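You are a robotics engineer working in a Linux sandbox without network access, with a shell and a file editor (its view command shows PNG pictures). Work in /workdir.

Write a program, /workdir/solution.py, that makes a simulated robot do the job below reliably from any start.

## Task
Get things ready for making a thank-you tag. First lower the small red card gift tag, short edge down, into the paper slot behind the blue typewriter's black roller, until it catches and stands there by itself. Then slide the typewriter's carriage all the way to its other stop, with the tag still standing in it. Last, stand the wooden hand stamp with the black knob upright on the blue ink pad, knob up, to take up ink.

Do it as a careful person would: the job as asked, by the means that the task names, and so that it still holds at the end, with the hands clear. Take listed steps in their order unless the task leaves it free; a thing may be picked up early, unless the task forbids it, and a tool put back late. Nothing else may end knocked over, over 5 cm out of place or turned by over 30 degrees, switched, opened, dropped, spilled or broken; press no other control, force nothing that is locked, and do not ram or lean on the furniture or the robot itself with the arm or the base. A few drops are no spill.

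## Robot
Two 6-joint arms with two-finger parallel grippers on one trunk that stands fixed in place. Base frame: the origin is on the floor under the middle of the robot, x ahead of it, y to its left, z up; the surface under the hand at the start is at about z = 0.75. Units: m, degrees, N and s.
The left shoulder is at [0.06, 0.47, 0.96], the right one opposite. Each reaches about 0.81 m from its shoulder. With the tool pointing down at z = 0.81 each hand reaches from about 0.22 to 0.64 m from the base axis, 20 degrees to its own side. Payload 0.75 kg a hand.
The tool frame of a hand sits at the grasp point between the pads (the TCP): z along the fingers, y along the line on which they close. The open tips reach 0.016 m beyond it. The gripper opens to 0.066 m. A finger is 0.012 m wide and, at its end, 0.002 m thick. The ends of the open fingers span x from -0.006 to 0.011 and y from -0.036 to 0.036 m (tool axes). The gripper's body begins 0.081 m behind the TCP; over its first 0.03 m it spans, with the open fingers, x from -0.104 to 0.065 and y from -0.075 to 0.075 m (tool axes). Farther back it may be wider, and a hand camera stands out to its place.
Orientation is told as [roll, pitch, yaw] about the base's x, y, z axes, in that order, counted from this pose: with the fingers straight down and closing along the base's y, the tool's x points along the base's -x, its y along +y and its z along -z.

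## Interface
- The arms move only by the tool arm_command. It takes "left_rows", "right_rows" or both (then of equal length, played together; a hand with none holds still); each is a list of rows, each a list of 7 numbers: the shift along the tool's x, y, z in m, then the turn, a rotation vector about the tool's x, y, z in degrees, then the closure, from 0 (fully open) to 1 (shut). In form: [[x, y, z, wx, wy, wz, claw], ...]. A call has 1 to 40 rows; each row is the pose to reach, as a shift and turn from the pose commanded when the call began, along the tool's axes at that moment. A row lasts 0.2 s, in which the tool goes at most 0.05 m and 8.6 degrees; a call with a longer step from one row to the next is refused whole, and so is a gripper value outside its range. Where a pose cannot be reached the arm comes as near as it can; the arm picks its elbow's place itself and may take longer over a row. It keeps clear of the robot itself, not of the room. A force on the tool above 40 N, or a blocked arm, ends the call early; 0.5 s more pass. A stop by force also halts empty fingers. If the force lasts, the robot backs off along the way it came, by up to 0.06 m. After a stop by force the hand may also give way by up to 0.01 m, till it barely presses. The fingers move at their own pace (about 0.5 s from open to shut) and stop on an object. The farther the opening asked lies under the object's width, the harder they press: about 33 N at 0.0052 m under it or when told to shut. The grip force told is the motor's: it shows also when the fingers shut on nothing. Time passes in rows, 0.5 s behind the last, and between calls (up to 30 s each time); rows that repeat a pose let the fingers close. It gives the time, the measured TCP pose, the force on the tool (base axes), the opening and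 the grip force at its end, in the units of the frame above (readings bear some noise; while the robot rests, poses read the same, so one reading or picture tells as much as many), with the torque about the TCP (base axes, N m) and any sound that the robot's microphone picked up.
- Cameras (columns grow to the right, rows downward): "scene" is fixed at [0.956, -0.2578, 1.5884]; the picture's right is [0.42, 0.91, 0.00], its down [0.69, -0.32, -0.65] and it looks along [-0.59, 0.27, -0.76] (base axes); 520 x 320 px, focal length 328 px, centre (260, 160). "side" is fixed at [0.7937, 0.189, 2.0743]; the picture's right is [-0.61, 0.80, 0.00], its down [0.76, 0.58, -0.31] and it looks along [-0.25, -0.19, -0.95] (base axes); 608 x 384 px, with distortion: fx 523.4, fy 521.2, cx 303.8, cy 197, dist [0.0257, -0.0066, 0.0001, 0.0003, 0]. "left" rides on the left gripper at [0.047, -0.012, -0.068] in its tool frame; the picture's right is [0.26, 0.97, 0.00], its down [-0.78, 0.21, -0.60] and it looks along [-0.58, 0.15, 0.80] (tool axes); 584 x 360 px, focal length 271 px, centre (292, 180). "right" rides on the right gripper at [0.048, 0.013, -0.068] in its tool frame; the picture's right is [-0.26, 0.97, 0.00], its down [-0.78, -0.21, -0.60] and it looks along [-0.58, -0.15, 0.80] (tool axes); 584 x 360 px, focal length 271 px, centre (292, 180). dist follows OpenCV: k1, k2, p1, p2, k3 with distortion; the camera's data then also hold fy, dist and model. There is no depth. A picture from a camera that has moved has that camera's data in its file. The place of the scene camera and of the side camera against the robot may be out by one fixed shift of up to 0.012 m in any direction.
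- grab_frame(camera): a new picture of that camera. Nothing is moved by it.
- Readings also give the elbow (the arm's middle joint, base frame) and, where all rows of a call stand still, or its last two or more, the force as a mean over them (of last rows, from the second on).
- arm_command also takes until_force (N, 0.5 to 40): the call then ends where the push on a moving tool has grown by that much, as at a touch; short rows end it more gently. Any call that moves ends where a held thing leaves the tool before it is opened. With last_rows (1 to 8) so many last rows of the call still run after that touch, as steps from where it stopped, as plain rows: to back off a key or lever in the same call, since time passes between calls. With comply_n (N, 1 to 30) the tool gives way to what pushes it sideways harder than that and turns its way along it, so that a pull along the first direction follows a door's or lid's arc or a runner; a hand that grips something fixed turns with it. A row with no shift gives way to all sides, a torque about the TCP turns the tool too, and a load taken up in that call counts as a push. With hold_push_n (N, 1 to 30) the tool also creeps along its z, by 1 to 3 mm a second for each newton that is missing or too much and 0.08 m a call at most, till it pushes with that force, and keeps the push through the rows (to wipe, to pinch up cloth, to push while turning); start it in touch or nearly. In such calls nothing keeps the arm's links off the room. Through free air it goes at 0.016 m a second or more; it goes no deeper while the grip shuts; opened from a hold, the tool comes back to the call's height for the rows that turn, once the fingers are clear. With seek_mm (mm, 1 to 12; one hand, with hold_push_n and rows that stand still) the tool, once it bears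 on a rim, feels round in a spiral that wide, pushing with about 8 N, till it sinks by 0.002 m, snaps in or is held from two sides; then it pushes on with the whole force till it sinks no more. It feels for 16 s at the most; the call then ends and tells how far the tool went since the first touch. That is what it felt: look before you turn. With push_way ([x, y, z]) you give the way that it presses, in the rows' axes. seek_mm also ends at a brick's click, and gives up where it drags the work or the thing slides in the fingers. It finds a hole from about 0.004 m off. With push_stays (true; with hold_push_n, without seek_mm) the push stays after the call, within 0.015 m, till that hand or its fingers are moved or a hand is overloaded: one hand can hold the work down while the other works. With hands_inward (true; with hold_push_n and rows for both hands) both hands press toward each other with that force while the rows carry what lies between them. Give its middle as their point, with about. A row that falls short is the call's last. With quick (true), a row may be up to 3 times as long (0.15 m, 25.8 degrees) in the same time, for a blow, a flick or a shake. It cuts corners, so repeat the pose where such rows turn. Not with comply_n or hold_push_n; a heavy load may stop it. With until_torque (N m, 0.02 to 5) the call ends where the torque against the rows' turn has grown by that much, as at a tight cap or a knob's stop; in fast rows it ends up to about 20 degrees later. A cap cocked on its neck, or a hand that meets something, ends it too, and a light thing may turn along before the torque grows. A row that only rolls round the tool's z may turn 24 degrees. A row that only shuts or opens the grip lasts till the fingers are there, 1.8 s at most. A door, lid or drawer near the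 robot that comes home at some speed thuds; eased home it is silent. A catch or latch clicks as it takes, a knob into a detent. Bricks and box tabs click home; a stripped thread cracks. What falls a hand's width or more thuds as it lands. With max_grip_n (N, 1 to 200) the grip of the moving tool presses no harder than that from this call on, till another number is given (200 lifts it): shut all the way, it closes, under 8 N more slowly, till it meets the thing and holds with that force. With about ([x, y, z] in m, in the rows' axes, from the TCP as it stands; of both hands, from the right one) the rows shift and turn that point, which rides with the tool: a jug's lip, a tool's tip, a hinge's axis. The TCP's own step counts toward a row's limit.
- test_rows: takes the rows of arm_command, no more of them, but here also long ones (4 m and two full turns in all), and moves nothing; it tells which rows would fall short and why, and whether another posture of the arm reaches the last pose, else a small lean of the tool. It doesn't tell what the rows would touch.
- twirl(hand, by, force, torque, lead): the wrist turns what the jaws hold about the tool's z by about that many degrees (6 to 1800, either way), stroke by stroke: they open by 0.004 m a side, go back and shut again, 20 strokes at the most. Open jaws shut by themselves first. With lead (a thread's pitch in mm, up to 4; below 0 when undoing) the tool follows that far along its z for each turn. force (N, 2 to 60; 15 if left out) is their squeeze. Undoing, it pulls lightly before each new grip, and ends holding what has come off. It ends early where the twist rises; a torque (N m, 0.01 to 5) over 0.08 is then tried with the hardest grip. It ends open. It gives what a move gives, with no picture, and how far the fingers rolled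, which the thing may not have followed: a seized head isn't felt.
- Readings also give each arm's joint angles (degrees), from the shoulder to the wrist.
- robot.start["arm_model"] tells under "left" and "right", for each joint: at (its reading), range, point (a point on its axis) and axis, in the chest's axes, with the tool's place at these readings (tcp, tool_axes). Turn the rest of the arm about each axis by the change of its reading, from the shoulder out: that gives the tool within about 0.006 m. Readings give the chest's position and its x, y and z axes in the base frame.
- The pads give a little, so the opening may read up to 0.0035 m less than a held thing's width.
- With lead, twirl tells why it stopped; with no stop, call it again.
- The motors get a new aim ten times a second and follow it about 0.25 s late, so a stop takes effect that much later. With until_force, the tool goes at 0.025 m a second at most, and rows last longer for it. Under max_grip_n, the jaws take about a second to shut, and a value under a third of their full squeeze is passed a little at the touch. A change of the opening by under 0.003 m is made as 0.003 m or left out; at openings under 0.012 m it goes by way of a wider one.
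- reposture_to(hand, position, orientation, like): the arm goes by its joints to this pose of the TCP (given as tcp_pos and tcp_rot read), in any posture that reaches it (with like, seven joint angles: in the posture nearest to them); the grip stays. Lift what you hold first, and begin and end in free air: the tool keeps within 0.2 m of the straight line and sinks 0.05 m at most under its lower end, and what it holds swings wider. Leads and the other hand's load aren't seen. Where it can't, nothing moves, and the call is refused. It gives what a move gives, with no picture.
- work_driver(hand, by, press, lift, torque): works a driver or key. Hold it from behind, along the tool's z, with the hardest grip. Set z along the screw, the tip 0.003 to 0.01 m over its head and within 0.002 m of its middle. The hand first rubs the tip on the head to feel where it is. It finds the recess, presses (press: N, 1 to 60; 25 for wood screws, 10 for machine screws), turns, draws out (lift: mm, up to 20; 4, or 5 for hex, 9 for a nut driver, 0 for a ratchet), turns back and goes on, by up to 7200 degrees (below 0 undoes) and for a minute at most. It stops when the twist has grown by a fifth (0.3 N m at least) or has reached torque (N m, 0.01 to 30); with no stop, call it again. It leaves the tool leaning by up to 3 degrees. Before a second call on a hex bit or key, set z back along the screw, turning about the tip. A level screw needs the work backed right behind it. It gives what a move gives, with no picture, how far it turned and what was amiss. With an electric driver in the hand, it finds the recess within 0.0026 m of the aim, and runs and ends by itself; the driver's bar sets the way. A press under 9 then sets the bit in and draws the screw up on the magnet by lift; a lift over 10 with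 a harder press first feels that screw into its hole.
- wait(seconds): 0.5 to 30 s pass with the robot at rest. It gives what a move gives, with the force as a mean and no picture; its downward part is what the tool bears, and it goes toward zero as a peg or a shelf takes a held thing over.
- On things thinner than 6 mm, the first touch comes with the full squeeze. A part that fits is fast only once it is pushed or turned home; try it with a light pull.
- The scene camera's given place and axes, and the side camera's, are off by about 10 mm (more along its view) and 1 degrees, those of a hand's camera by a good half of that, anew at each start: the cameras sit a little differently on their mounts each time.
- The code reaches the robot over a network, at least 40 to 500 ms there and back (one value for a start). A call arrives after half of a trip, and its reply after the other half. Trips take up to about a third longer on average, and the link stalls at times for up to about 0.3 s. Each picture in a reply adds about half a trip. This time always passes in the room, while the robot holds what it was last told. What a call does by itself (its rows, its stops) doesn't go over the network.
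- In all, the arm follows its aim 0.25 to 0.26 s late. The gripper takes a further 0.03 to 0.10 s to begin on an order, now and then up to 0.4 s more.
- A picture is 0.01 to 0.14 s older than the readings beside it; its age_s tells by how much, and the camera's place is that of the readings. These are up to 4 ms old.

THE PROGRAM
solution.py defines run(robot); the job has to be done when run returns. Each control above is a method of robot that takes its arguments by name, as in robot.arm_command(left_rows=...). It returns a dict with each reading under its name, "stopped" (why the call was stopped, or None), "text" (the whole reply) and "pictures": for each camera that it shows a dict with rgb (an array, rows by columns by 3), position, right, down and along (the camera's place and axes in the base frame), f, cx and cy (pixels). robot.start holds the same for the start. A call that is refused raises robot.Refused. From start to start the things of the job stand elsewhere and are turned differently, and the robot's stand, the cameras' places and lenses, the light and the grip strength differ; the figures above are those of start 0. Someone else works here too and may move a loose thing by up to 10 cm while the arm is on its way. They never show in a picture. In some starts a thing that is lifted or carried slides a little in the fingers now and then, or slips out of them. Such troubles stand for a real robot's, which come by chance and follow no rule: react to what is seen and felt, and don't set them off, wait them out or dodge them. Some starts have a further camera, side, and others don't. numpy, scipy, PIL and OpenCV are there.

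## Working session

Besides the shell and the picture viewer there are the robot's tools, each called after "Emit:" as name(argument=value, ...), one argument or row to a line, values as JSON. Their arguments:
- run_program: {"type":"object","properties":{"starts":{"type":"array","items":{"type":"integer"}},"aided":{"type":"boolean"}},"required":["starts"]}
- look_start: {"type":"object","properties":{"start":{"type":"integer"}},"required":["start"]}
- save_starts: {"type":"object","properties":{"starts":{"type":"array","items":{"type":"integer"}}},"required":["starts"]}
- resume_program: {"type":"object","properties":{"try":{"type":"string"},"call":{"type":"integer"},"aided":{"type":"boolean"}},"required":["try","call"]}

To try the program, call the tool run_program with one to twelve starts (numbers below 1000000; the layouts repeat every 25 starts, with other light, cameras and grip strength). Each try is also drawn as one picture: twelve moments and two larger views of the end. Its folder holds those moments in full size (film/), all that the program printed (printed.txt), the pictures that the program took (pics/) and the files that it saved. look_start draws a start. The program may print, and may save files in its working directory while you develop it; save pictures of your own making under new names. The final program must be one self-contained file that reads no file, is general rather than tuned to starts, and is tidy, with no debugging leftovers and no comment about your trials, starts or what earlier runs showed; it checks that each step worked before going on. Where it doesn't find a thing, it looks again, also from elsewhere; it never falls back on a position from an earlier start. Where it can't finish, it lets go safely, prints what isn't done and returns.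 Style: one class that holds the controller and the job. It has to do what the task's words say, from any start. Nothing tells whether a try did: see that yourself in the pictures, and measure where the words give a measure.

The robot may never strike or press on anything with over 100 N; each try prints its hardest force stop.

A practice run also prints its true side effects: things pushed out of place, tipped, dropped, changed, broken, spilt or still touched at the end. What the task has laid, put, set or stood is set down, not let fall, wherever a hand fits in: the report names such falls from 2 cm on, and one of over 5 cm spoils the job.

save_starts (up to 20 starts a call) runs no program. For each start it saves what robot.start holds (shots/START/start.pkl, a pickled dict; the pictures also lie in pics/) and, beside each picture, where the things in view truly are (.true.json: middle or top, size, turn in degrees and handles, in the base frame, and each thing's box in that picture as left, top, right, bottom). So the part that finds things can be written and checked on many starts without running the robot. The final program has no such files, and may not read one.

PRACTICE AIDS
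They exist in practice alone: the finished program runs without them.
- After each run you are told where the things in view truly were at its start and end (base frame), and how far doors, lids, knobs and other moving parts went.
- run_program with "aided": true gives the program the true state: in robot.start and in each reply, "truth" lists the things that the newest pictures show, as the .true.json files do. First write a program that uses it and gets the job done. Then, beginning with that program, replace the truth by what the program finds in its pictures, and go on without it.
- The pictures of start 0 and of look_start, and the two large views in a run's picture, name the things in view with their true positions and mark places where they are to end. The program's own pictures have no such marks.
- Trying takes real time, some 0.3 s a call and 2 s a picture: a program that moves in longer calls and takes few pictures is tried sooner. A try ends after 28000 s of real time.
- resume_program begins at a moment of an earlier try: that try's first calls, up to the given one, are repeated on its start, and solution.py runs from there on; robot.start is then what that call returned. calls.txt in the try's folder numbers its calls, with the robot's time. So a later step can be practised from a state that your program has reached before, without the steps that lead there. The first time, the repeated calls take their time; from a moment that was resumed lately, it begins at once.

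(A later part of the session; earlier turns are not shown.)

```bash
cd /workdir; sed -n '/grip 0.03 /,$p' $(ls -d runs/* | tail -1)/log.txt | grep -v 'fit  typewriter 0.[789]' | sed 's/| hand.*//'
```

```text
r grip 0.03 0.0304 0.0 F    -7    -6     2 
r glide   483   -61   971 | e   1.1  -0.9  -8.7 0.8 | q    35    37    60    29    67   113 | lag  0.07  2.90 -0.26 -0.08  0.11  0.36 | F    20    17     0 t 55 
PIC 19 left
   fit  carriage   0.90 travel 0.1 
   fit  tag        0.96  err  -1.1   0.8  -2.4  -0.2  -0.8   1.9 | foot  -1.1  -1.5  82.5 tilt   0.6   2.8   0.1 
PIC 20 right
   fit  carriage   0.96 travel 0.1 
   fit  tag        0.95  err  -1.3   1.1  -2.0  -0.0  -1.5  -0.6 | foot  -0.7  -3.4  82.9 tilt   1.3   0.3   0.3 
r glide   463  -218   961 | e   0.5   0.3   1.9 0.5 | q    16    18    96    48    62    80 | lag  0.26  2.26 -0.29 -0.66 -0.16  0.58 | F    16     6    -3 t 59 
r grip 0 0.0 21.1 F    10     4    -3 
r glide   463  -203   881 | e  -0.1  -0.3   0.8 0.3 | q    18    26   101    55    53    69 | lag -0.20  0.06  0.09 -0.29  0.05  0.24 | F     4    -1     5 t 62 
PIC 21 right
   fit  carriage   0.69 travel 0.0 
r glide   462  -182   861 | e  -1.4  -1.0  -1.3 0.3 | q    21    29   100    57    51    68 | lag -0.13 -0.06  1.18 -0.36 -0.36  0.12 | F   -12    -7     4 t 65 
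r shove   462  -177   861 | e   4.9  -5.7  -2.1 0.6 | q    21    30    98    56    51    69 | lag -0.83  0.33  0.64 -1.23 -0.28  0.31 | F   -16   -12     3 t 66 
r shove   462  -183   861 | e   3.5   0.0  -2.3 0.3 | q    20    30    99    57    51    68 | lag -1.78  1.04 -0.03 -1.34 -0.38 -0.11 | F     6    -9     2 t 67 
r shove   462  -183   861 | e  -2.0  -0.0  -6.2 0.7 | q    21    30    99    57    51    68 | lag -2.61  1.78  0.14 -1.32 -0.46 -0.32 | F    12   -14    -3 t 68 
r shove   462  -183   861 | e  -5.9   3.2  -7.2 1.3 | q    21    30    99    57    51    69 | lag -2.91  2.49  0.42 -1.70 -0.58  0.24 | F    10   -16    -7 t 69 
r shove   462  -172   861 | e  -5.5  -0.1  -2.9 1.1 | q    22    30    99    57    51    70 | lag -2.75  2.56  0.88 -2.01 -0.01  0.21 | F    -2   -21    -7 t 70 
r shove   462  -152   861 | e   0.3   6.1  11.5 1.4 | q    25    30    96    58    49    72 | lag -2.20  1.49  0.64 -1.45 -0.07  0.19 | F    -3   -17    -1 t 72 
r shove   462  -126   861 | e -11.7  18.5  15.1 2.9 | q    29    32    93    59    49    74 | lag -0.13  0.11  0.82  0.51  0.15 -0.89 | F   -13    -7     5 t 74 
   TEXT ['stops so far: 1, the hardest at 40 N', 'stopped in row 5 (right hand): the force on the tool passed its limit at 40 N (the readings are from after the stop); the commanded pose is now the measured one']
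r shove   462   -87   861 | e -10.2 -13.4  14.2 2.2 | q    30    33    91    57    49    78 | lag  0.02  1.20  0.45 -0.21 -0.11  0.01 | F     7     6     1 t 75 stopped in row 5 (right hand): the force on the tool passed its limit at 40 N (the readings are from after the stop); the commanded pose is now the measured one
   TEXT ['stops so far: 1, the hardest at 40 N']
r shove   462  -101   861 | e  -6.4   0.6  13.7 1.4 | q    30    33    90    56    48    78 | lag -0.85 -0.82  1.65 -0.02  0.76 -0.62 | F   -21   -22    15 t 76 
   TEXT ['stops so far: 2, the hardest at 40 N', 'stopped in row 3 (right hand): the force on the tool passed its limit at 40 N (the readings are from after the stop); the commanded pose is now the measured one']
r shove   462  -100   861 | e  -6.7   1.7  13.8 1.6 | q    30    33    90    56    48    78 | lag  0.02  1.20  0.45 -0.21 -0.11  0.01 | F     7     3     4 t 77 stopped in row 3 (right hand): the force on the tool passed its limit at 40 N (the readings are from after the stop); the commanded pose is now the measured one
   TEXT ['stops so far: 3, the hardest at 40 N', 'stopped in row 4 (right hand): the force on the tool passed its limit at 40 N (the readings are from after the stop); the commanded pose is now the measured one']
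r shove   462   -93   861 | e  -7.0  -3.8  14.0 1.4 | q    31    33    89    56    49    80 | lag  0.02  1.20  0.45 -0.21 -0.11  0.01 | F     2    -1     4 t 79 stopped in row 4 (right hand): the force on the tool passed its limit at 40 N (the readings are from after the stop); the commanded pose is now the measured one
   TEXT ['stops so far: 3, the hardest at 40 N']
r shove   462   -97   861 | e  -6.1   1.2  13.7 1.4 | q    31    33    89    56    49    80 | lag -1.01 -0.57  1.04 -0.81  1.23  0.06 | F   -25   -27    14 t 80 
   TEXT ['stops so far: 4, the hardest at 40 N', 'stopped in row 4 (right hand): the force on the tool passed its limit at 40 N (the readings are from after the stop); the commanded pose is now the measured one']
r shove   462   -92   861 | e  -6.8   2.6  13.8 1.8 | q    31    34    89    56    48    79 | lag  0.02  1.20  0.45 -0.21 -0.11  0.01 | F     8     4     4 t 82 stopped in row 4 (right hand): the force on the tool passed its limit at 40 N (the readings are from after the stop); the commanded pose is now the measured one
   TEXT ['stops so far: 5, the hardest at 40 N', 'stopped in row 4 (right hand): the force on the tool passed its limit at 40 N (the readings are from after the stop); the commanded pose is now the measured one']
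r shove   462   -86   861 | e  -6.5  -3.5  13.9 1.4 | q    31    34    88    55    48    81 | lag  0.02  1.20  0.45 -0.21 -0.11  0.01 | F     4     0     4 t 83 stopped in row 4 (right hand): the force on the tool passed its limit at 40 N (the readings are from after the stop); the commanded pose is now the measured one
   TEXT ['stops so far: 5, the hardest at 40 N']
r shove   462   -89   861 | e  -6.0   1.0  13.7 1.3 | q    32    34    88    55    48    81 | lag -1.07 -0.72  1.33 -0.79  0.81 -0.01 | F   -22   -26    15 t 85 
   TEXT ['stops so far: 6, the hardest at 40 N', 'stopped in row 3 (right hand): the force on the tool passed its limit at 40 N (the readings are from after the stop); the commanded pose is now the measured one']
r shove   462   -85   861 | e  -6.7   3.3  13.8 2.0 | q    32    34    87    56    48    80 | lag  0.02  1.20  0.45 -0.21 -0.11  0.01 | F     9     5     3 t 86 stopped in row 3 (right hand): the force on the tool passed its limit at 40 N (the readings are from after the stop); the commanded pose is now the measured one
   TEXT ['stops so far: 7, the hardest at 40 N', 'stopped in row 4 (right hand): the force on the tool passed its limit at 40 N (the readings are from after the stop); the commanded pose is now the measured one']
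r shove   462   -79   861 | e  -6.5  -3.0  13.8 1.1 | q    32    34    87    55    48    82 | lag  0.02  1.20  0.45 -0.21 -0.11  0.01 | F     3    -1     3 t 88 stopped in row 4 (right hand): the force on the tool passed its limit at 40 N (the readings are from after the stop); the commanded pose is now the measured one
   TEXT ['stops so far: 7, the hardest at 40 N']
r shove   462   -82   861 | e  -6.0   1.3  13.7 1.3 | q    32    35    87    55    48    82 | lag -1.17 -0.69  1.32 -0.80  0.76 -0.07 | F   -24   -27    13 t 89 
   TEXT ['stops so far: 8, the hardest at 40 N', 'stopped in row 4 (right hand): the force on the tool passed its limit at 40 N (the readings are from after the stop); the commanded pose is now the measured one']
r shove   462   -77   861 | e  -6.4   4.7  13.7 1.7 | q    33    35    86    55    48    82 | lag  0.02  1.20  0.45 -0.21 -0.11  0.01 | F     5     2     3 t 91 stopped in row 4 (right hand): the force on the tool passed its limit at 40 N (the readings are from after the stop); the commanded pose is now the measured one
   TEXT ['stops so far: 8, the hardest at 40 N']
r shove   462   -69   861 | e  -5.8  -2.6  13.4 1.3 | q    33    35    85    54    48    83 | lag -0.03 -0.94  1.61 -0.65  1.03 -0.28 | F   -27   -25    16 t 92 
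   TEXT ['stops so far: 9, the hardest at 40 N', 'stopped in row 2 (right hand): the force on the tool passed its limit at 40 N (the readings are from after the stop); the commanded pose is now the measured one']
r shove   462   -72   861 | e  -6.3   1.1  13.3 1.4 | q    33    36    85    54    48    84 | lag  0.02  1.20  0.45 -0.21 -0.11  0.01 | F     2     0     2 t 93 stopped in row 2 (right hand): the force on the tool passed its limit at 40 N (the readings are from after the stop); the commanded pose is now the measured one
   TEXT ['stops so far: 9, the hardest at 40 N']
r shove   462   -68   861 | e  -1.5  -3.1  14.7 1.1 | q    33    36    85    54    47    84 | lag -0.28 -0.78  1.09 -0.72  0.89 -0.06 | F   -22   -20    14 t 94 
   TEXT ['stops so far: 9, the hardest at 40 N']
r shove   462   -71   861 | e  -0.6   8.0  14.7 1.7 | q    34    36    84    55    46    84 | lag -1.45 -1.91  0.87 -0.39  0.60  0.14 | F   -20   -27    21 t 96 
   TEXT ['stops so far: 10, the hardest at 40 N', 'stopped in row 3 (right hand): the force on the tool passed its limit at 40 N (the readings are from after the stop); the commanded pose is now the measured one']
r shove   462   -60   861 | e  -0.2   0.9  14.1 2.0 | q    34    37    83    56    46    84 | lag  0.02  1.20  0.45 -0.21 -0.11  0.01 | F    10     7     0 t 97 stopped in row 3 (right hand): the force on the tool passed its limit at 40 N (the readings are from after the stop); the commanded pose is now the measured one
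   TEXT ['stops so far: 10, the hardest at 40 N']
r shove   462   -55   861 | e   1.0  -3.5  14.0 1.1 | q    34    37    83    54    46    86 | lag -0.35 -0.82  1.53  0.02 -0.15 -0.04 | F   -16   -14     8 t 98 
   TEXT ['stops so far: 10, the hardest at 40 N']
r shove   462   -59   861 | e   1.9   3.2  13.7 1.5 | q    34    37    82    54    46    85 | lag -2.28 -1.96  1.42 -0.07 -0.14 -0.06 | F   -16   -28    18 t 100 
   TEXT ['stops so far: 11, the hardest at 40 N', 'stopped in row 4 (right hand): the force on the tool passed its limit at 40 N (the readings are from after the stop); the commanded pose is now the measured one']
r shove   462   -52   861 | e   2.5   1.2  13.7 1.6 | q    35    38    81    54    46    86 | lag  0.02  1.20  0.45 -0.21 -0.11  0.01 | F     6     4     0 t 101 stopped in row 4 (right hand): the force on the tool passed its limit at 40 N (the readings are from after the stop); the commanded pose is now the measured one
   TEXT ['stops so far: 11, the hardest at 40 N']
r shove   462   -48   861 | e   3.4  -2.6  13.8 1.1 | q    35    38    81    53    46    87 | lag -0.44 -0.32  0.65 -0.27  0.24  0.09 | F   -20   -18     9 t 102 
   TEXT ['stops so far: 11, the hardest at 40 N']
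r shove   462   -51   861 | e   3.7   0.5  13.9 1.7 | q    35    38    81    53    46    86 | lag -2.88 -1.58  0.69 -0.64  0.24 -0.27 | F    -5   -27    21 t 104 
   TEXT ['stops so far: 11, the hardest at 40 N']
r glide   462   -80   871 | e   0.5   2.3   4.9 1.0 | q    32    35    86    55    47    83 | lag  0.34  1.86  0.20  0.51 -0.59  0.04 | F    15    12    -3 t 106 
   TEXT ['stops so far: 11, the hardest at 40 N']
r glide   462   -97   961 | e   0.7   1.0  -2.5 0.5 | q    31    27    83    47    56    94 | lag  0.34  2.59  1.01 -0.06 -0.62  0.10 | F    -1     0    -7 t 107 
PIC 22 left
   fit  carriage   0.61 travel 94.8 
   fit  tag        1.00  err  -1.7   0.6  -1.2  -0.4  -1.3  -1.6 | foot  -1.3  -4.7  83.7 tilt   1.1  -0.7  -0.1 
PIC 23 right
   fit  carriage   0.93 travel 91.3 
   fit  tag        0.00  err  -1.3   0.9  -1.6  -0.2  -1.3  -1.5 | foot  -0.9  -4.3  83.3 tilt   1.1  -0.6   0.1 
   TEXT ['stops so far: 11, the hardest at 40 N']
r glide   461  -213  1023 | e  -0.7  -0.1   1.2 0.2 | q    17    14    90    45    69    88 | lag  0.38  2.23  0.02 -0.32 -0.46  0.42 | F    17     7     0 t 110 
   TEXT ['stops so far: 11, the hardest at 40 N']
l glide   413   243   997 | e   1.5  -0.2   4.2 0.2 | q    21     3   100    26    64   -68 | lag  0.08  2.10  0.23  0.14  0.31  0.29 | F    -1    -1    -9 t 112 
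   TEXT ['stops so far: 11, the hardest at 40 N']
l swing   461   260  1000 | e  -2.1   1.8  -6.4 1.0 | q    27    11    89    -0    68     5 | lag -0.17  0.32  0.65  0.21  0.06 -0.19 | F   -15     9    -6 t 113 
PIC 24 left
   fit  pad        0.96 567.1 219.1 748.3 rot   0.0  -0.1 112.5 
   TEXT ['stops so far: 11, the hardest at 40 N']
l swing   320   264  1000 | e   3.8  -0.4 -10.5 1.4 | q    37     3    99     2    86     4 | lag -0.16  1.81 -0.09 -0.29 -0.49  0.43 | F    13   -10     1 t 115 
PIC 25 left
   find stamp      0.99 419.0 215.0 750.2 rot   0.2   0.0 175.6 
Traceback (most recent call last):
  File "/workdir/dev/dbg.py", line 57, in run
    try: j.run()
         ~~~~~^^
  File "/workdir/src/sol.py", line 951, in run
    self.ink_stamp()
    ~~~~~~~~~~~~~~^^
  File "/workdir/src/sol.py", line 908, in ink_stamp
    grasp, angles = self.plan_grasp()
                    ~~~~~~~~~~~~~~~^^
  File "/workdir/src/sol.py", line 882, in plan_grasp
    raise Trouble("there is no clear way to take the stamp to the pad")
sol.Trouble: there is no clear way to take the stamp to the pad
```

```bash
cd /workdir && ls && ls src dev runs && cat build.sh && wc -l src/*.py && cat src/p0_head.py src/p1_vis.py
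```

```text
build.sh
dev
pics
runs
shots
solution.py
src
start0
view
dev:
__pycache__
base.py
dbg.py
fing.pkl
fitfing.py
fric.py
kin.py
ld.py
mdl.py
mont.py
plot.py
slot.py
smfit.py
t1.py
t2.py
t_find.py
tab.py
tw.pkl
twfit.py
twm.py
vis.py
zoom.py

runs:
003_start8
004_start8
005_start8
006_start0
006_start24
006_start8
007_start0
007_start4
007_start8
008_start8
009_start8
010_start8
011_start8
012_start1
013_start1

src:
__pycache__
ctl.py
p0_head.py
p1_vis.py
p2_models.py
p3_core.py
p4_job.py
sol.py
#!/bin/bash
cd /workdir; cat src/p0_head.py src/p1_vis.py src/p2_models.py src/p3_core.py src/p4_job.py > src/sol.py
   118 src/ctl.py
    43 src/p0_head.py
   201 src/p1_vis.py
   161 src/p2_models.py
   288 src/p3_core.py
   262 src/p4_job.py
   955 src/sol.py
  2028 total
"""Stands a gift tag in a typewriter, slides the carriage across and stands a stamp on its ink pad.

The things are found by fitting their shapes to the cameras' pictures. The same fits tell how far the hands
truly lie from their readings, so each grasp and each setting down is aimed by what a hand's camera just saw.
"""
from copy import copy
from functools import lru_cache
from types import SimpleNamespace

import cv2
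import numpy as np
from scipy.ndimage import map_coordinates
from scipy.spatial import ConvexHull
from scipy.spatial.transform import Rotation

TABLE, DARK, BLUE, WHITE, RED, NAVY, WOOD, OTHER = range(8)
EDGE_NOISE = 0.8  # pixels

HANDS = ("left", "right")
TOOL_DOWN = np.diag([-1.0, 1.0, -1.0])
FULL_OPENING = 0.066
JOINTS = [0, 1, 3, 4, 5, 6]  # the readings that belong to real joints
JOINT_PLAY = ((-0.2, 0.1, -0.25, -0.3, -0.3, -0.15), (0.2, 2.1, 1.0, 0.1, 0.3, 0.2))  # degrees: rising, falling
PLAY_RANGE = np.array([0.2, 1.0, 0.8, 0.6, 0.5, 0.3])
JOINT_GIVE = np.array([1.3, 0.22, 0.25, 1.0, 1.5, 5.5])  # degrees for each N m
JOINT_ROOM = np.array([(10, 10, 38, 12, 6, 12), (-10, -10, -12, -12, -6, -12)])  # degrees kept from the limits

TABLE_TOP = 0.75
POT_HEIGHT = 0.0687
SLOT_FLOOR, SLOT_LIP = 0.083, 0.123
SAFE_HEIGHT = 1.0  # the tool clears everything on the table here
TRAVEL = 0.09
ROLLER_END = (-0.022, -0.162, 0.1)
TAG_HALF = 0.05
KNOB_HEIGHT = 0.055
PAD_HEIGHT = 0.015

# For each thing: its patches as (colour, height, radius), where they lie along its x, and after how many
# degrees it looks the same again.
CLUES = {"typewriter": ([(BLUE, 0.07, 0.1)], -0.11, 360),
         "tag": ([(RED, 0.0, 0.03)], 0.0, 360),
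         "stamp": ([(WOOD, 0.015, 0.025), (DARK, 0.055, 0.014)], 0.0, 180),
         "pad": ([(NAVY, 0.015, 0.04)], 0.0, 180)}


# ---------------------------------------------------------------- geometry

def unit(v):
    v = np.asarray(v, float)
    return v / np.linalg.norm(v, axis=-1, keepdims=True)


def pose(position=(0, 0, 0), turn=(0, 0, 0)):
    """A 4 x 4 pose from a position and a rotation vector (radians) or matrix."""
    turn = np.asarray(turn, float)
    result = np.eye(4)
    result[:3, :3] = turn if turn.ndim == 2 else cv2.Rodrigues(turn)[0]
    result[:3, 3] = position
    return result


def inverse(frame):
    return pose(-frame[:3, :3].T @ frame[:3, 3], frame[:3, :3].T)


def apply(frame, points):
    return np.asarray(points, float) @ frame[:3, :3].T + frame[:3, 3]


def box(x, y, z, bevel=0.0):
    """The corners of a box over three ranges, with its edges bevelled."""
    low, high = np.sort([x, y, z], axis=1).T
    signs = np.array([[a, b, c] for a in (-1, 1) for b in (-1, 1) for c in (-1, 1)])
    inner = (low + high) / 2 + signs * ((high - low) / 2 - bevel)
    return np.vstack([inner + signs * bevel * axis for axis in np.eye(3)]) if bevel else inner


def turned(axis, centre, profile, sides=16):
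    """Points of a round body about a frame axis, from (place along it, radius) pairs."""
    angles = np.arange(sides) * 2 * np.pi / sides
    return np.vstack([np.insert(np.c_[np.cos(angles), np.sin(angles)] * radius + centre, axis, along, axis=1)
                      for along, radius in profile])


def shape(parts):
    """A model made of convex parts, each given as (points, colour)."""
    edges, normals, planes, starts, edge_part = [], [], [], [], []
    for number, (corners, _) in enumerate(parts):
        hull = ConvexHull(corners)
        for face, (triangle, beside) in enumerate(zip(hull.simplices, hull.neighbors)):
            for k, other in enumerate(beside):
                pair = hull.equations[[face, other], :3]
                if other > face and pair[0] @ pair[1] < 0.9999:
                    a, b = corners[np.delete(triangle, k)]
                    cuts = np.linspace(a, b, int(np.linalg.norm(b - a) / 0.015) + 2)
                    for piece in zip(cuts, cuts[1:]):
                        edges.append(piece)
                        normals.append(pair)
                        edge_part.append(number)
        starts.append(sum(map(len, planes)))
        planes.append(np.unique(hull.equations.round(6), axis=0))
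    ends = np.reshape(edges, (-1, 3))
    marks = ends[np.unique((ends / 0.006).round(), axis=0, return_index=True)[1]]
    return SimpleNamespace(marks=marks, edges=np.array(edges), normals=np.array(normals),
                           edge_part=np.array(edge_part), planes=np.vstack(planes), starts=np.array(starts),
                           colours=np.array([colour for _, colour in parts]))


def cast(model, origin, rays):
    """How far along each ray the model is hit, and the colour there."""
    slope = (rays @ model.planes[:, :3].T).astype(np.float32)
    slope[slope == 0] = 1e-12
    reach = -(model.planes[:, :3] @ origin + model.planes[:, 3]).astype(np.float32) / slope
    enter = np.maximum.reduceat(np.where(slope < 0, reach, -np.inf), model.starts, axis=1)
    leave = np.minimum.reduceat(np.where(slope > 0, reach, np.inf), model.starts, axis=1)
    depth = np.where((enter < leave) & (leave > 0), enter, np.inf)
    return depth.min(axis=1), model.colours[depth.argmin(axis=1)]


def clearance(model, frame, other, other_frame):
    """About how far two models are apart; below zero where they overlap."""
    def nearest(solid, points):
        beyond = points @ solid.planes[:, :3].T + solid.planes[:, 3]
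        return np.maximum.reduceat(beyond, solid.starts, axis=1).min()
    relative = inverse(frame) @ other_frame
    return min(nearest(model, apply(relative, other.marks)), nearest(other, apply(inverse(relative), model.marks)))


# ---------------------------------------------------------------- pictures

def ramp(value, low, high):
    return np.clip((value - low) / (high - low), 0, 1)


def colour_maps(rgb):
    """For each colour of the models, how well each pixel fits it (0 to 1)."""
    r, g, b = cv2.GaussianBlur(rgb.astype(np.float32), (0, 0), 0.7).transpose(2, 0, 1)
    top = np.maximum(np.maximum(r, g), b)
    scale = top + 25
    light = np.clip(np.percentile(top, 85), 130, 255)
    maps = np.zeros((8,) + top.shape, np.float32)
    maps[RED] = ramp((r - g - 0.9 * np.abs(g - b)) / scale, 0.10, 0.22) * ramp(top, 50, 90)
    maps[NAVY] = ramp((b - g - 1.2 * np.abs(g - r)) / scale, 0.04, 0.16)
    maps[BLUE] = ramp((np.minimum(g, b + 10) - r) / scale, 0.05, 0.15) * (1 - maps[NAVY])
    warm = ramp((r - b) / scale, 0.08, 0.2) * ramp(top / light, 0.25, 0.4) * (1 - maps[RED])
    maps[WOOD] = warm * ramp((r - g) / (np.abs(r - b) + 10), 0.27, 0.45)
    maps[WHITE] = ramp(np.minimum(np.minimum(r, g), b) / light, 0.6, 0.8) * (1 - maps[BLUE]) * (1 - warm)
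    maps[TABLE] = np.maximum(warm - maps[WOOD], ramp(np.minimum(r, g), 235, 250) * ramp(g - b, 2, 10))
    maps[DARK] = (1 - ramp(top / light, 0.3, 0.55)) * (1 - maps[[BLUE, NAVY, RED, WOOD, TABLE]].max(axis=0))
    return maps


def make_view(picture):
    """A picture without lens distortion, with its colour maps and its camera's stated pose."""
    rgb, f, centre = np.asarray(picture["rgb"]), picture["f"], (picture["cx"] - 0.5, picture["cy"] - 0.5)
    if picture.get("dist") is not None:
        lens = np.array([[f, 0, centre[0]], [0, picture.get("fy", f), centre[1]], [0, 0, 1]])
        plain = np.array([[f, 0, centre[0]], [0, f, centre[1]], [0, 0, 1]])
        rgb = cv2.undistort(rgb, lens, np.asarray(picture["dist"], float), None, plain)
    axes = Rotation.from_matrix(np.column_stack([picture[k] for k in ("right", "down", "along")])).as_matrix()
    return SimpleNamespace(rgb=rgb.astype(np.float32), maps=colour_maps(rgb), f=f, centre=np.array(centre),
                           size=np.array(rgb.shape[1::-1]), stated=pose(picture["position"], axes))


def project(view, points):
    """Pixels of points given in the camera's frame."""
    return points[..., :2] / np.maximum(points[..., 2:], 1e-3) * view.f + view.centre


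def rays_at(view, pixels):
    return np.c_[(pixels - view.centre) / view.f, np.ones(len(pixels))]


def in_picture(view, pixels, margin=2):
    return ((pixels > margin) & (pixels < view.size - 1 - margin)).all(axis=-1)


def see(view, scene, pixels):
    """Depth and colour at these pixels of a scene: a list of (model, pose in the camera's frame)."""
    rays = rays_at(view, pixels)
    depth, colour = np.full(len(rays), np.inf), np.full(len(rays), TABLE)
    for model, frame in scene:
        hit, tint = cast(model, inverse(frame)[:3, 3], rays @ frame[:3, :3])
        colour = np.where(hit < depth, tint, colour)
        depth = np.minimum(hit, depth)
    return depth, colour


def outline(view, model, frame, scene, count):
    """Up to so many points on those borders of a model that show as a change of colour."""
    eye = inverse(frame)[:3, 3]
    ends = model.edges
    facing = np.einsum("efk,ek->ef", model.normals, eye - ends[:, 0]) > 0
    seen = apply(frame, ends)
    pixels = project(view, seen)
    chosen = np.flatnonzero((facing[:, 0] != facing[:, 1]) & (seen[..., 2] > 0.01).all(axis=1)
                            & in_picture(view, pixels).any(axis=1))
    length = np.linalg.norm(pixels[chosen, 0] - pixels[chosen, 1], axis=1)
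    total = np.cumsum(length)
    spacing = max(1.5, length.sum() / (2 * count))
    marks = np.arange(spacing / 2, length.sum(), spacing)
    index = np.searchsorted(total, marks)
    edge, share = chosen[index], ((total[index] - marks) / length[index])[:, None]
    points = ends[edge, 0] * share + ends[edge, 1] * (1 - share)
    seen = apply(frame, points)
    pixels = project(view, seen)
    along = project(view, apply(frame, points + 1e-4 * unit(ends[edge, 1] - ends[edge, 0]))) - pixels
    out = unit(along[:, ::-1] * [1, -1] + 1e-12)
    outward = project(view, apply(frame, points + 1e-4 * model.normals[edge].sum(axis=1))) - pixels
    out *= np.where((out * outward).sum(axis=1) < 0, -1, 1)[:, None]
    keep = np.flatnonzero(in_picture(view, pixels, 4) & (seen[:, 2] > 0.02))
    inside = model.colours[model.edge_part[edge]]
    probes = pixels[keep] + np.array([-0.3, -2, 0.8, 2.5])[:, None, None] * out[keep]
    depth, colour = (a.reshape(4, -1) for a in see(view, scene, probes.reshape(-1, 2)))
    good = ((colour[:2] == inside[keep]).all(axis=0) & (colour[2] == colour[3]) & (colour[2] != inside[keep])
            & (colour != OTHER).all(axis=0) & (depth[2] > seen[keep, 2] - 0.004))
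    keep = keep[good]
    return SimpleNamespace(points=points[keep], pixels=pixels[keep], out=out[keep], inside=inside[keep],
                           outside=colour[2][good])


def contrast(view, line, pixels):
    """How much more the pixels (any number for each outline point) look like its inside than its outside."""
    x, y = np.moveaxis(np.clip(np.rint(pixels), 0, view.size - 1).astype(int), -1, 0)
    return view.maps[line.inside, y, x] - view.maps[line.outside, y, x]


def find_edges(view, line, reach):
    """For each outline point: how far outward the picture's border lies (pixels), and how clear it is."""
    steps = np.arange(-reach - 3, reach + 4)
    pixels = line.pixels + steps[:, None, None] * line.out
    profile = contrast(view, line, pixels)
    count = 2 * reach + 1
    drop = sum(profile[3 - k:3 - k + count] - profile[3 + k:3 + k + count] for k in (1, 2, 3)) / 6
    drop *= in_picture(view, pixels[3:-3])
    best = (drop - 0.15 * np.abs(steps[3:-3, None]) / reach).argmax(axis=0)
    clear = drop[best, np.arange(len(best))]
    near = np.arange(-2.5, 2.6, 0.5)
    pixels = line.pixels + (best - reach + near[:, None])[..., None] * line.out
    tint = np.stack([map_coordinates(view.rgb[..., c], [pixels[..., 1], pixels[..., 0]], order=1, mode="nearest")
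                     for c in range(3)], axis=-1)
    slope = np.maximum((np.diff(tint, axis=0) * (tint[-1] - tint[0])).sum(axis=-1), 0) ** 2 + 1e-6
    return best - reach + (slope * (near[:-1, None] + 0.25)).sum(axis=0) / slope.sum(axis=0), clear
```

```bash
cd /workdir && cat src/p2_models.py && cat dev/dbg.py
```

```text
def best_shift(view, line, pixels, radius):
    """The shift of an outline's pixels at which it fits the picture best, and how well it fits there."""
    step = max(1.0, radius / 14)
    steps = np.arange(-radius, radius + step / 2, step)
    shifts = np.stack(np.meshgrid(steps, steps), axis=-1).reshape(-1, 1, 2)
    probe = (1 + 0.8 * step) * line.out
    moved = pixels + shifts
    fits = (contrast(view, line, moved - probe) - contrast(view, line, moved + probe)) * in_picture(view, moved)
    scores = fits.mean(axis=1) / 2 - 0.03 * np.linalg.norm(shifts[:, 0], axis=1) / radius
    return shifts[scores.argmax(), 0], scores.max()


def patches(view, eye, clues, count=3):
    """Places over the table where patches of colour show; a clue is (colour, height, radius)."""
    x, y = np.meshgrid(np.arange(0.1, 0.9, 0.004), np.arange(-0.75, 0.75, 0.004))
    strength = np.ones(x.shape)
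    for colour, height, radius in clues:
        points = apply(inverse(eye), np.stack([x, y, np.full(x.shape, TABLE_TOP + height)], axis=-1))
        plan = cv2.remap(view.maps[colour], project(view, points).astype(np.float32), None, cv2.INTER_LINEAR)
        near, wide = (cv2.GaussianBlur(plan, (0, 0), size * radius / 0.004) for size in (0.6, 1.5))
        strength *= np.maximum(near - wide, 0) ** (1 / len(clues))
    peaks = (strength == cv2.dilate(strength, np.ones((15, 15)))) & (strength > 0.04)
    return np.c_[x[peaks], y[peaks]][np.argsort(-strength[peaks])[:count]]


# ---------------------------------------------------------------- the things' shapes (mm)

def model_of(parts):
    return shape([(np.asarray(points, float) / 1000, colour) for points, colour in parts])


def typewriter_model():
    """Origin on the table under the slot's middle; the keys lie toward -x."""
    parts = [(box((-256.3, 13.3), (-147.8, 147.8), (0, 18), 2), BLUE),
             (np.vstack([box((-153.9, -41.6), (-144.6, 144.6), (5, 69.8), 3),
                         box((-122.9, -41.6), (-144.6, 144.6), (5, 86.8), 3)]), BLUE),
             (box((-43.6, 12), (-129.3, 129.3), (5, 70.3)), DARK),
             ([[-52, 14, 93], [-52, -14, 93], [-100, 45, 93], [-100, -45, 93], [-112, 0, 93], [-80, 0, 90]], OTHER)]
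    for side in (1, -1):
        cheek = (side * 133.5, side * 148)
        parts.append((np.vstack([box((-254.6, -153.9), cheek, (5, 30.8), 2),
                                 box((-158.9, -153.9), cheek, (5, 64.8), 2)]), BLUE))
    for row, keys in enumerate((10, 10, 9, 7)):
        for key in range(keys):
            centre, top = (-158 - 21 * row, 112.3 - 11.2 * row - 22.5 * key), 71 - 9 * row
            parts.append((turned(2, centre, [(top - 0.5, 7.9), (top, 7.9)], 12), WHITE))
    return model_of(parts)


def carriage_model():
    """In the typewriter's frame: rail, roller, paper slot, return lever, end plates and roller knobs."""
    parts = [(box((-41.6, 11.7), (-144.6, 144.6), (76.6, 82.2)), DARK),
             (turned(1, (-22, 99.9), [(-124.2, 15.2), (124.2, 15.2)], 24), DARK),
             ([[x, y, z] for y in (-100, 100) for x, z in ((-8.9, 107.3), (5.6, 123.6), (5, 83), (-5, 83))], DARK),
             (box((-143, -15), (115, 145), (113, 130)), OTHER)]
    for side in (1, -1):
        parts.append((box((-36.6, 10.9), (side * 131.6, side * 139.5), (82.2, 114.8), 1), BLUE))
        parts.append((turned(1, (-22, 99.9), [(side * 139.5, 12.6), (side * 161.8, 12.6)]), DARK))
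    return model_of(parts)


def tag_model():
    """Origin in the middle; the end with the cut corners lies toward +x."""
    return model_of([([[x, side * y, z] for side in (1, -1) for z in (-0.6, 0.6)
                       for x, y in ((-50, 25), (35, 25), (50, 12))], RED)])


def stamp_model():
    return model_of([(box((-28, 28), (-13, 13), (0, 3.5)), OTHER),
                     (box((-30, 30), (-14.8, 14.8), (3.5, 18), 1.5), WOOD),
                     (turned(2, (0, 0), [(18, 6.8), (40.5, 5.5)], 20), DARK),
                     (turned(2, (0, 0), [(40.5, 5.5), (55, 13.9), (68, 9.1)], 20), DARK)])


def pad_model():
    return model_of([(box((-50, 50), (-37.5, 37.5), (0, 13.5), 3), DARK),
                     (box((-44.8, 44.8), (-32.2, 32.2), (13, 15)), NAVY)])


@lru_cache
def gripper_model(width, colour=OTHER):
    """In the tool's frame: both fingers with their roots, and the body."""
    finger = np.array([[side * x, y, z] for side in (1, -1)
                       for x, y, z in ((5.3, 0.5, 16), (5.3, 1.7, 16), (21.4, 4.6, -40), (18, 23, -40))])
    root = np.vstack([turned(1, (15, -52.4), [(4.4, 11.1), (24.3, 11.1)], 12), box((-30, 20), (6, 24.3), (-80, -45)),
                      [[-21.4, 5.6, -40], [-18, 23, -40]]])
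    parts = [((points + [0, 500 * width, 0]) * [1, side, 1], tint)
             for side in (1, -1) for points, tint in ((finger, colour), (root, OTHER))]
    return model_of(parts + [(box((-104, 65), (-75, 75), (-111, -81)), OTHER),
                             (box((20, 75), (-38, 38), (-100, -78)), OTHER),
                             (box((-45, 60), (-45, 45), (-220, -111)), OTHER)])


# ---------------------------------------------------------------- arms

def turn_of(frame):
    return Rotation.from_matrix(frame[:3, :3]).as_rotvec()


def upright(x, y, height, yaw):
    return pose([x, y, TABLE_TOP + height], [0, 0, yaw])


def heading(azimuth, tilt):
    """The direction that leans from straight down by tilt toward azimuth (degrees)."""
    azimuth, tilt = np.radians([azimuth, tilt])
    return np.array([np.cos(azimuth) * np.sin(tilt), np.sin(azimuth) * np.sin(tilt), -np.cos(tilt)])


def aiming(position, along, closing):
    """A tool pose from the direction of its fingers and the line on which they close."""
    z = unit(along)
    x = unit(np.cross(closing, z))
    return pose(position, np.column_stack([x, np.cross(z, x), z]))


def between(a, b, share):
    return pose(share * (b[:3, 3] - a[:3, 3])) @ a @ pose(turn=share * turn_of(inverse(a) @ b))


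def gap(a, b):
    """Distance (m) and angle (degrees) between two poses."""
    return np.linalg.norm(a[:3, 3] - b[:3, 3]), np.degrees(np.linalg.norm(turn_of(inverse(a) @ b)))


def frame_from(position, axes):
    return pose(position, Rotation.from_matrix(np.transpose(axes)).as_matrix())


def make_arm(model, chest):
    return SimpleNamespace(at=np.array(model["at"])[JOINTS], limits=np.array(model["range"])[JOINTS].T,
                           points=apply(chest, model["point"])[JOINTS],
                           axes=unit(np.array(model["axis"])[JOINTS]) @ chest[:3, :3].T,
                           tool=chest @ frame_from(model["tcp"], model["tool_axes"]),
                           play=np.array(JOINT_PLAY), claw=0.0)


def forward(arm, angles):
    """The tool's pose at these joint angles, and a point on each joint's axis with its direction."""
    frame, points, axes = np.eye(4), [], []
    for point, axis, angle in zip(arm.points, arm.axes, np.radians(angles - arm.at)):
        points.append(apply(frame, point))
        axes.append(frame[:3, :3] @ axis)
        turn = cv2.Rodrigues(axis * angle)[0]
        frame = frame @ pose(point - turn @ point, turn)
    return frame @ arm.tool, np.array(points), np.array(axes)


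def solve(arm, goal, angles):
    """Joint angles near the given ones that come closest to a tool pose, and whether they reach it."""
    for _ in range(40):
        tool, points, axes = forward(arm, angles)
        miss = np.r_[goal[:3, 3] - tool[:3, 3], 0.2 * turn_of(goal @ inverse(tool))]
        if np.linalg.norm(miss) < 2e-5:
            break
        slopes = np.vstack([np.cross(axes, tool[:3, 3] - points).T, 0.2 * axes.T])
        step = np.degrees(np.linalg.solve(slopes.T @ slopes + 1e-5 * np.eye(6), slopes.T @ miss))
        angles = np.clip(angles + step * min(1, 25 / np.abs(step).max()), *arm.limits)
    return angles, np.linalg.norm(miss) < 1e-3

import sys,pickle,traceback; sys.path.insert(0,'/workdir/src')
import sol; from sol import *
f=lambda v,n=1:' '.join(f'{a:5.{n}f}' for a in v)
def draw(v,lines,g=0.75):
    im=(255*(v.rgb[...,::-1]/255)**g).astype(np.uint8); im=cv2.resize(im,None,fx=2,fy=2,interpolation=cv2.INTER_CUBIC)
    for px,c in lines:
        for p in px: cv2.circle(im,tuple(int(round(a*8)) for a in (p+.5)*2-.5),9,c,-1,cv2.LINE_AA,3)
    return im
class Dbg(TagJob):
    def __init__(s,robot):
        s.L=open('log.txt','w'); s.n=0; s.depth=0; s.views=[]; s.cur=None
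        super().__init__(robot)
    def log(s,*a): print(*a,file=s.L,flush=True)
    def note(s,r):
        super().note(r)
        t=r.get('text','')
        extra=[l for l in t.split('\n') if l and not l.startswith(('time','left_','right_','chest','truth','left joints','right joints'))]
        if extra and s.n: s.log('   TEXT',extra[:4])
    def flush(s):
        if s.cur is not None:
            v,lines=s.cur; im=draw(v,list(lines.values())); cv2.putText(im,f'{s.n} {v.eye}',(4,24),0,.8,(0,255,0),2); cv2.imwrite(f'v{s.n:02d}.jpg',im); s.cur=None
    def picture(s,c):
        s.flush(); v=super().picture(c); s.n+=1; s.cur=(v,{}); s.log(f'PIC {s.n} {c}')
        s.views.append(dict(cam=c,rgb=v.rgb.astype(np.uint8),f=v.f,centre=v.centre,stated=v.stated,beliefs=s.beliefs(),widths={h:a.width for h,a in s.arms.items()}))
        return v
    def rel(s,name):
        b=s.bodies[name]; W=s.where(name); out=f'{f(W[:3,3]*1000)} rot {f(Rotation.from_matrix(W[:3,:3]).as_euler("xyz",degrees=True))}' if name!='tag' or b.parent is None else ''
        if name in HANDS: out='eye '+f(s.error[s.bodies[name+' eye'].slot]*[1e3,1e3,1e3,57.3,57.3,57.3])
        if name=='carriage': out=f'travel {(inverse(s.where("typewriter"))@W)[1,3]*1000:.1f}'
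        if name in('tag','stamp') and b.parent: out+=' err '+f(s.error[b.slot]*[1e3,1e3,1e3,57.3,57.3,57.3])
        if name=='tag' and b.parent and s.known('carriage'):
            T=inverse(s.where('carriage'))@W; out+=' | foot '+f(apply(T,[0.05,0,0])*1000)+' tilt '+f(np.degrees([T[0,0],T[1,0],T[0,1]]))
        return out
    def said(s,kind,view,name,sh):
        h=view.eye.split()[0]; b=s.bodies[h if h in HANDS else view.eye]
        s.log(f'   {kind} {name:10s} {sh:.2f}',s.rel(name) if s.known(name) else '','| hand',f(s.error[b.slot]*[1e3,1e3,1e3,57.3,57.3,57.3]))
        if s.known(name) and s.cur is not None and view is s.cur[0]: s.cur[1][name]=(s.outline_of(view,name).pixels,(0,255,0) if sh else (255,0,255))
    def fit(s,view,name,*a,**k):
        sh=super().fit(view,name,*a,**k)
        if not s.depth: s.said('fit ',view,name,sh)
        return sh
    def find(s,view,name,*a,**k):
        s.depth+=1; sh=super().find(view,name,*a,**k); s.depth-=1; s.said('find',view,name,sh); return sh
    def rep(s,h,goal,tag):
        arm=s.arms[h]
        s.log(h[0],tag,f(goal[:3,3]*1000,0),'| e',f((s.where(h)-goal)[:3,3]*1000),f'{gap(s.where(h),goal)[1]:.1f}','| q',f(arm.angles,0),'| lag',f(arm.angles-arm.aim,2),'| F',f(arm.force,0),f"t {s.reply['time']:.0f}",s.reply['stopped'] or '')
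    def glide(s,h,goal,*a,**k):
        r=super().glide(h,goal,*a,**k); s.rep(h,goal,'glide'); return r
    def swing(s,h,goal,*a,**k):
        r=super().swing(h,goal,*a,**k); s.rep(h,goal if goal is not None else s.where(h),'swing'); return r
    def shove(s,h,goal,*a,**k):
        r=super().shove(h,goal,*a,**k); s.rep(h,goal,'shove'); return r
    def grip(s,h,w,**k):
        r=super().grip(h,w,**k); s.log(h[0],'grip',w,s.arms[h].width,s.reply[h+'_grasp_force'],'F',f(s.arms[h].force,0),s.reply['stopped'] or ''); return r
def run(robot):
    j=Dbg(robot)
    try: j.run()
    except Exception: traceback.print_exc(file=j.L); traceback.print_exc(file=sys.stdout)
    finally:
        j.flush(); j.L.close(); pickle.dump(dict(views=j.views,start={k:v for k,v in robot.start.items()}),open('views.pkl','wb'))
```

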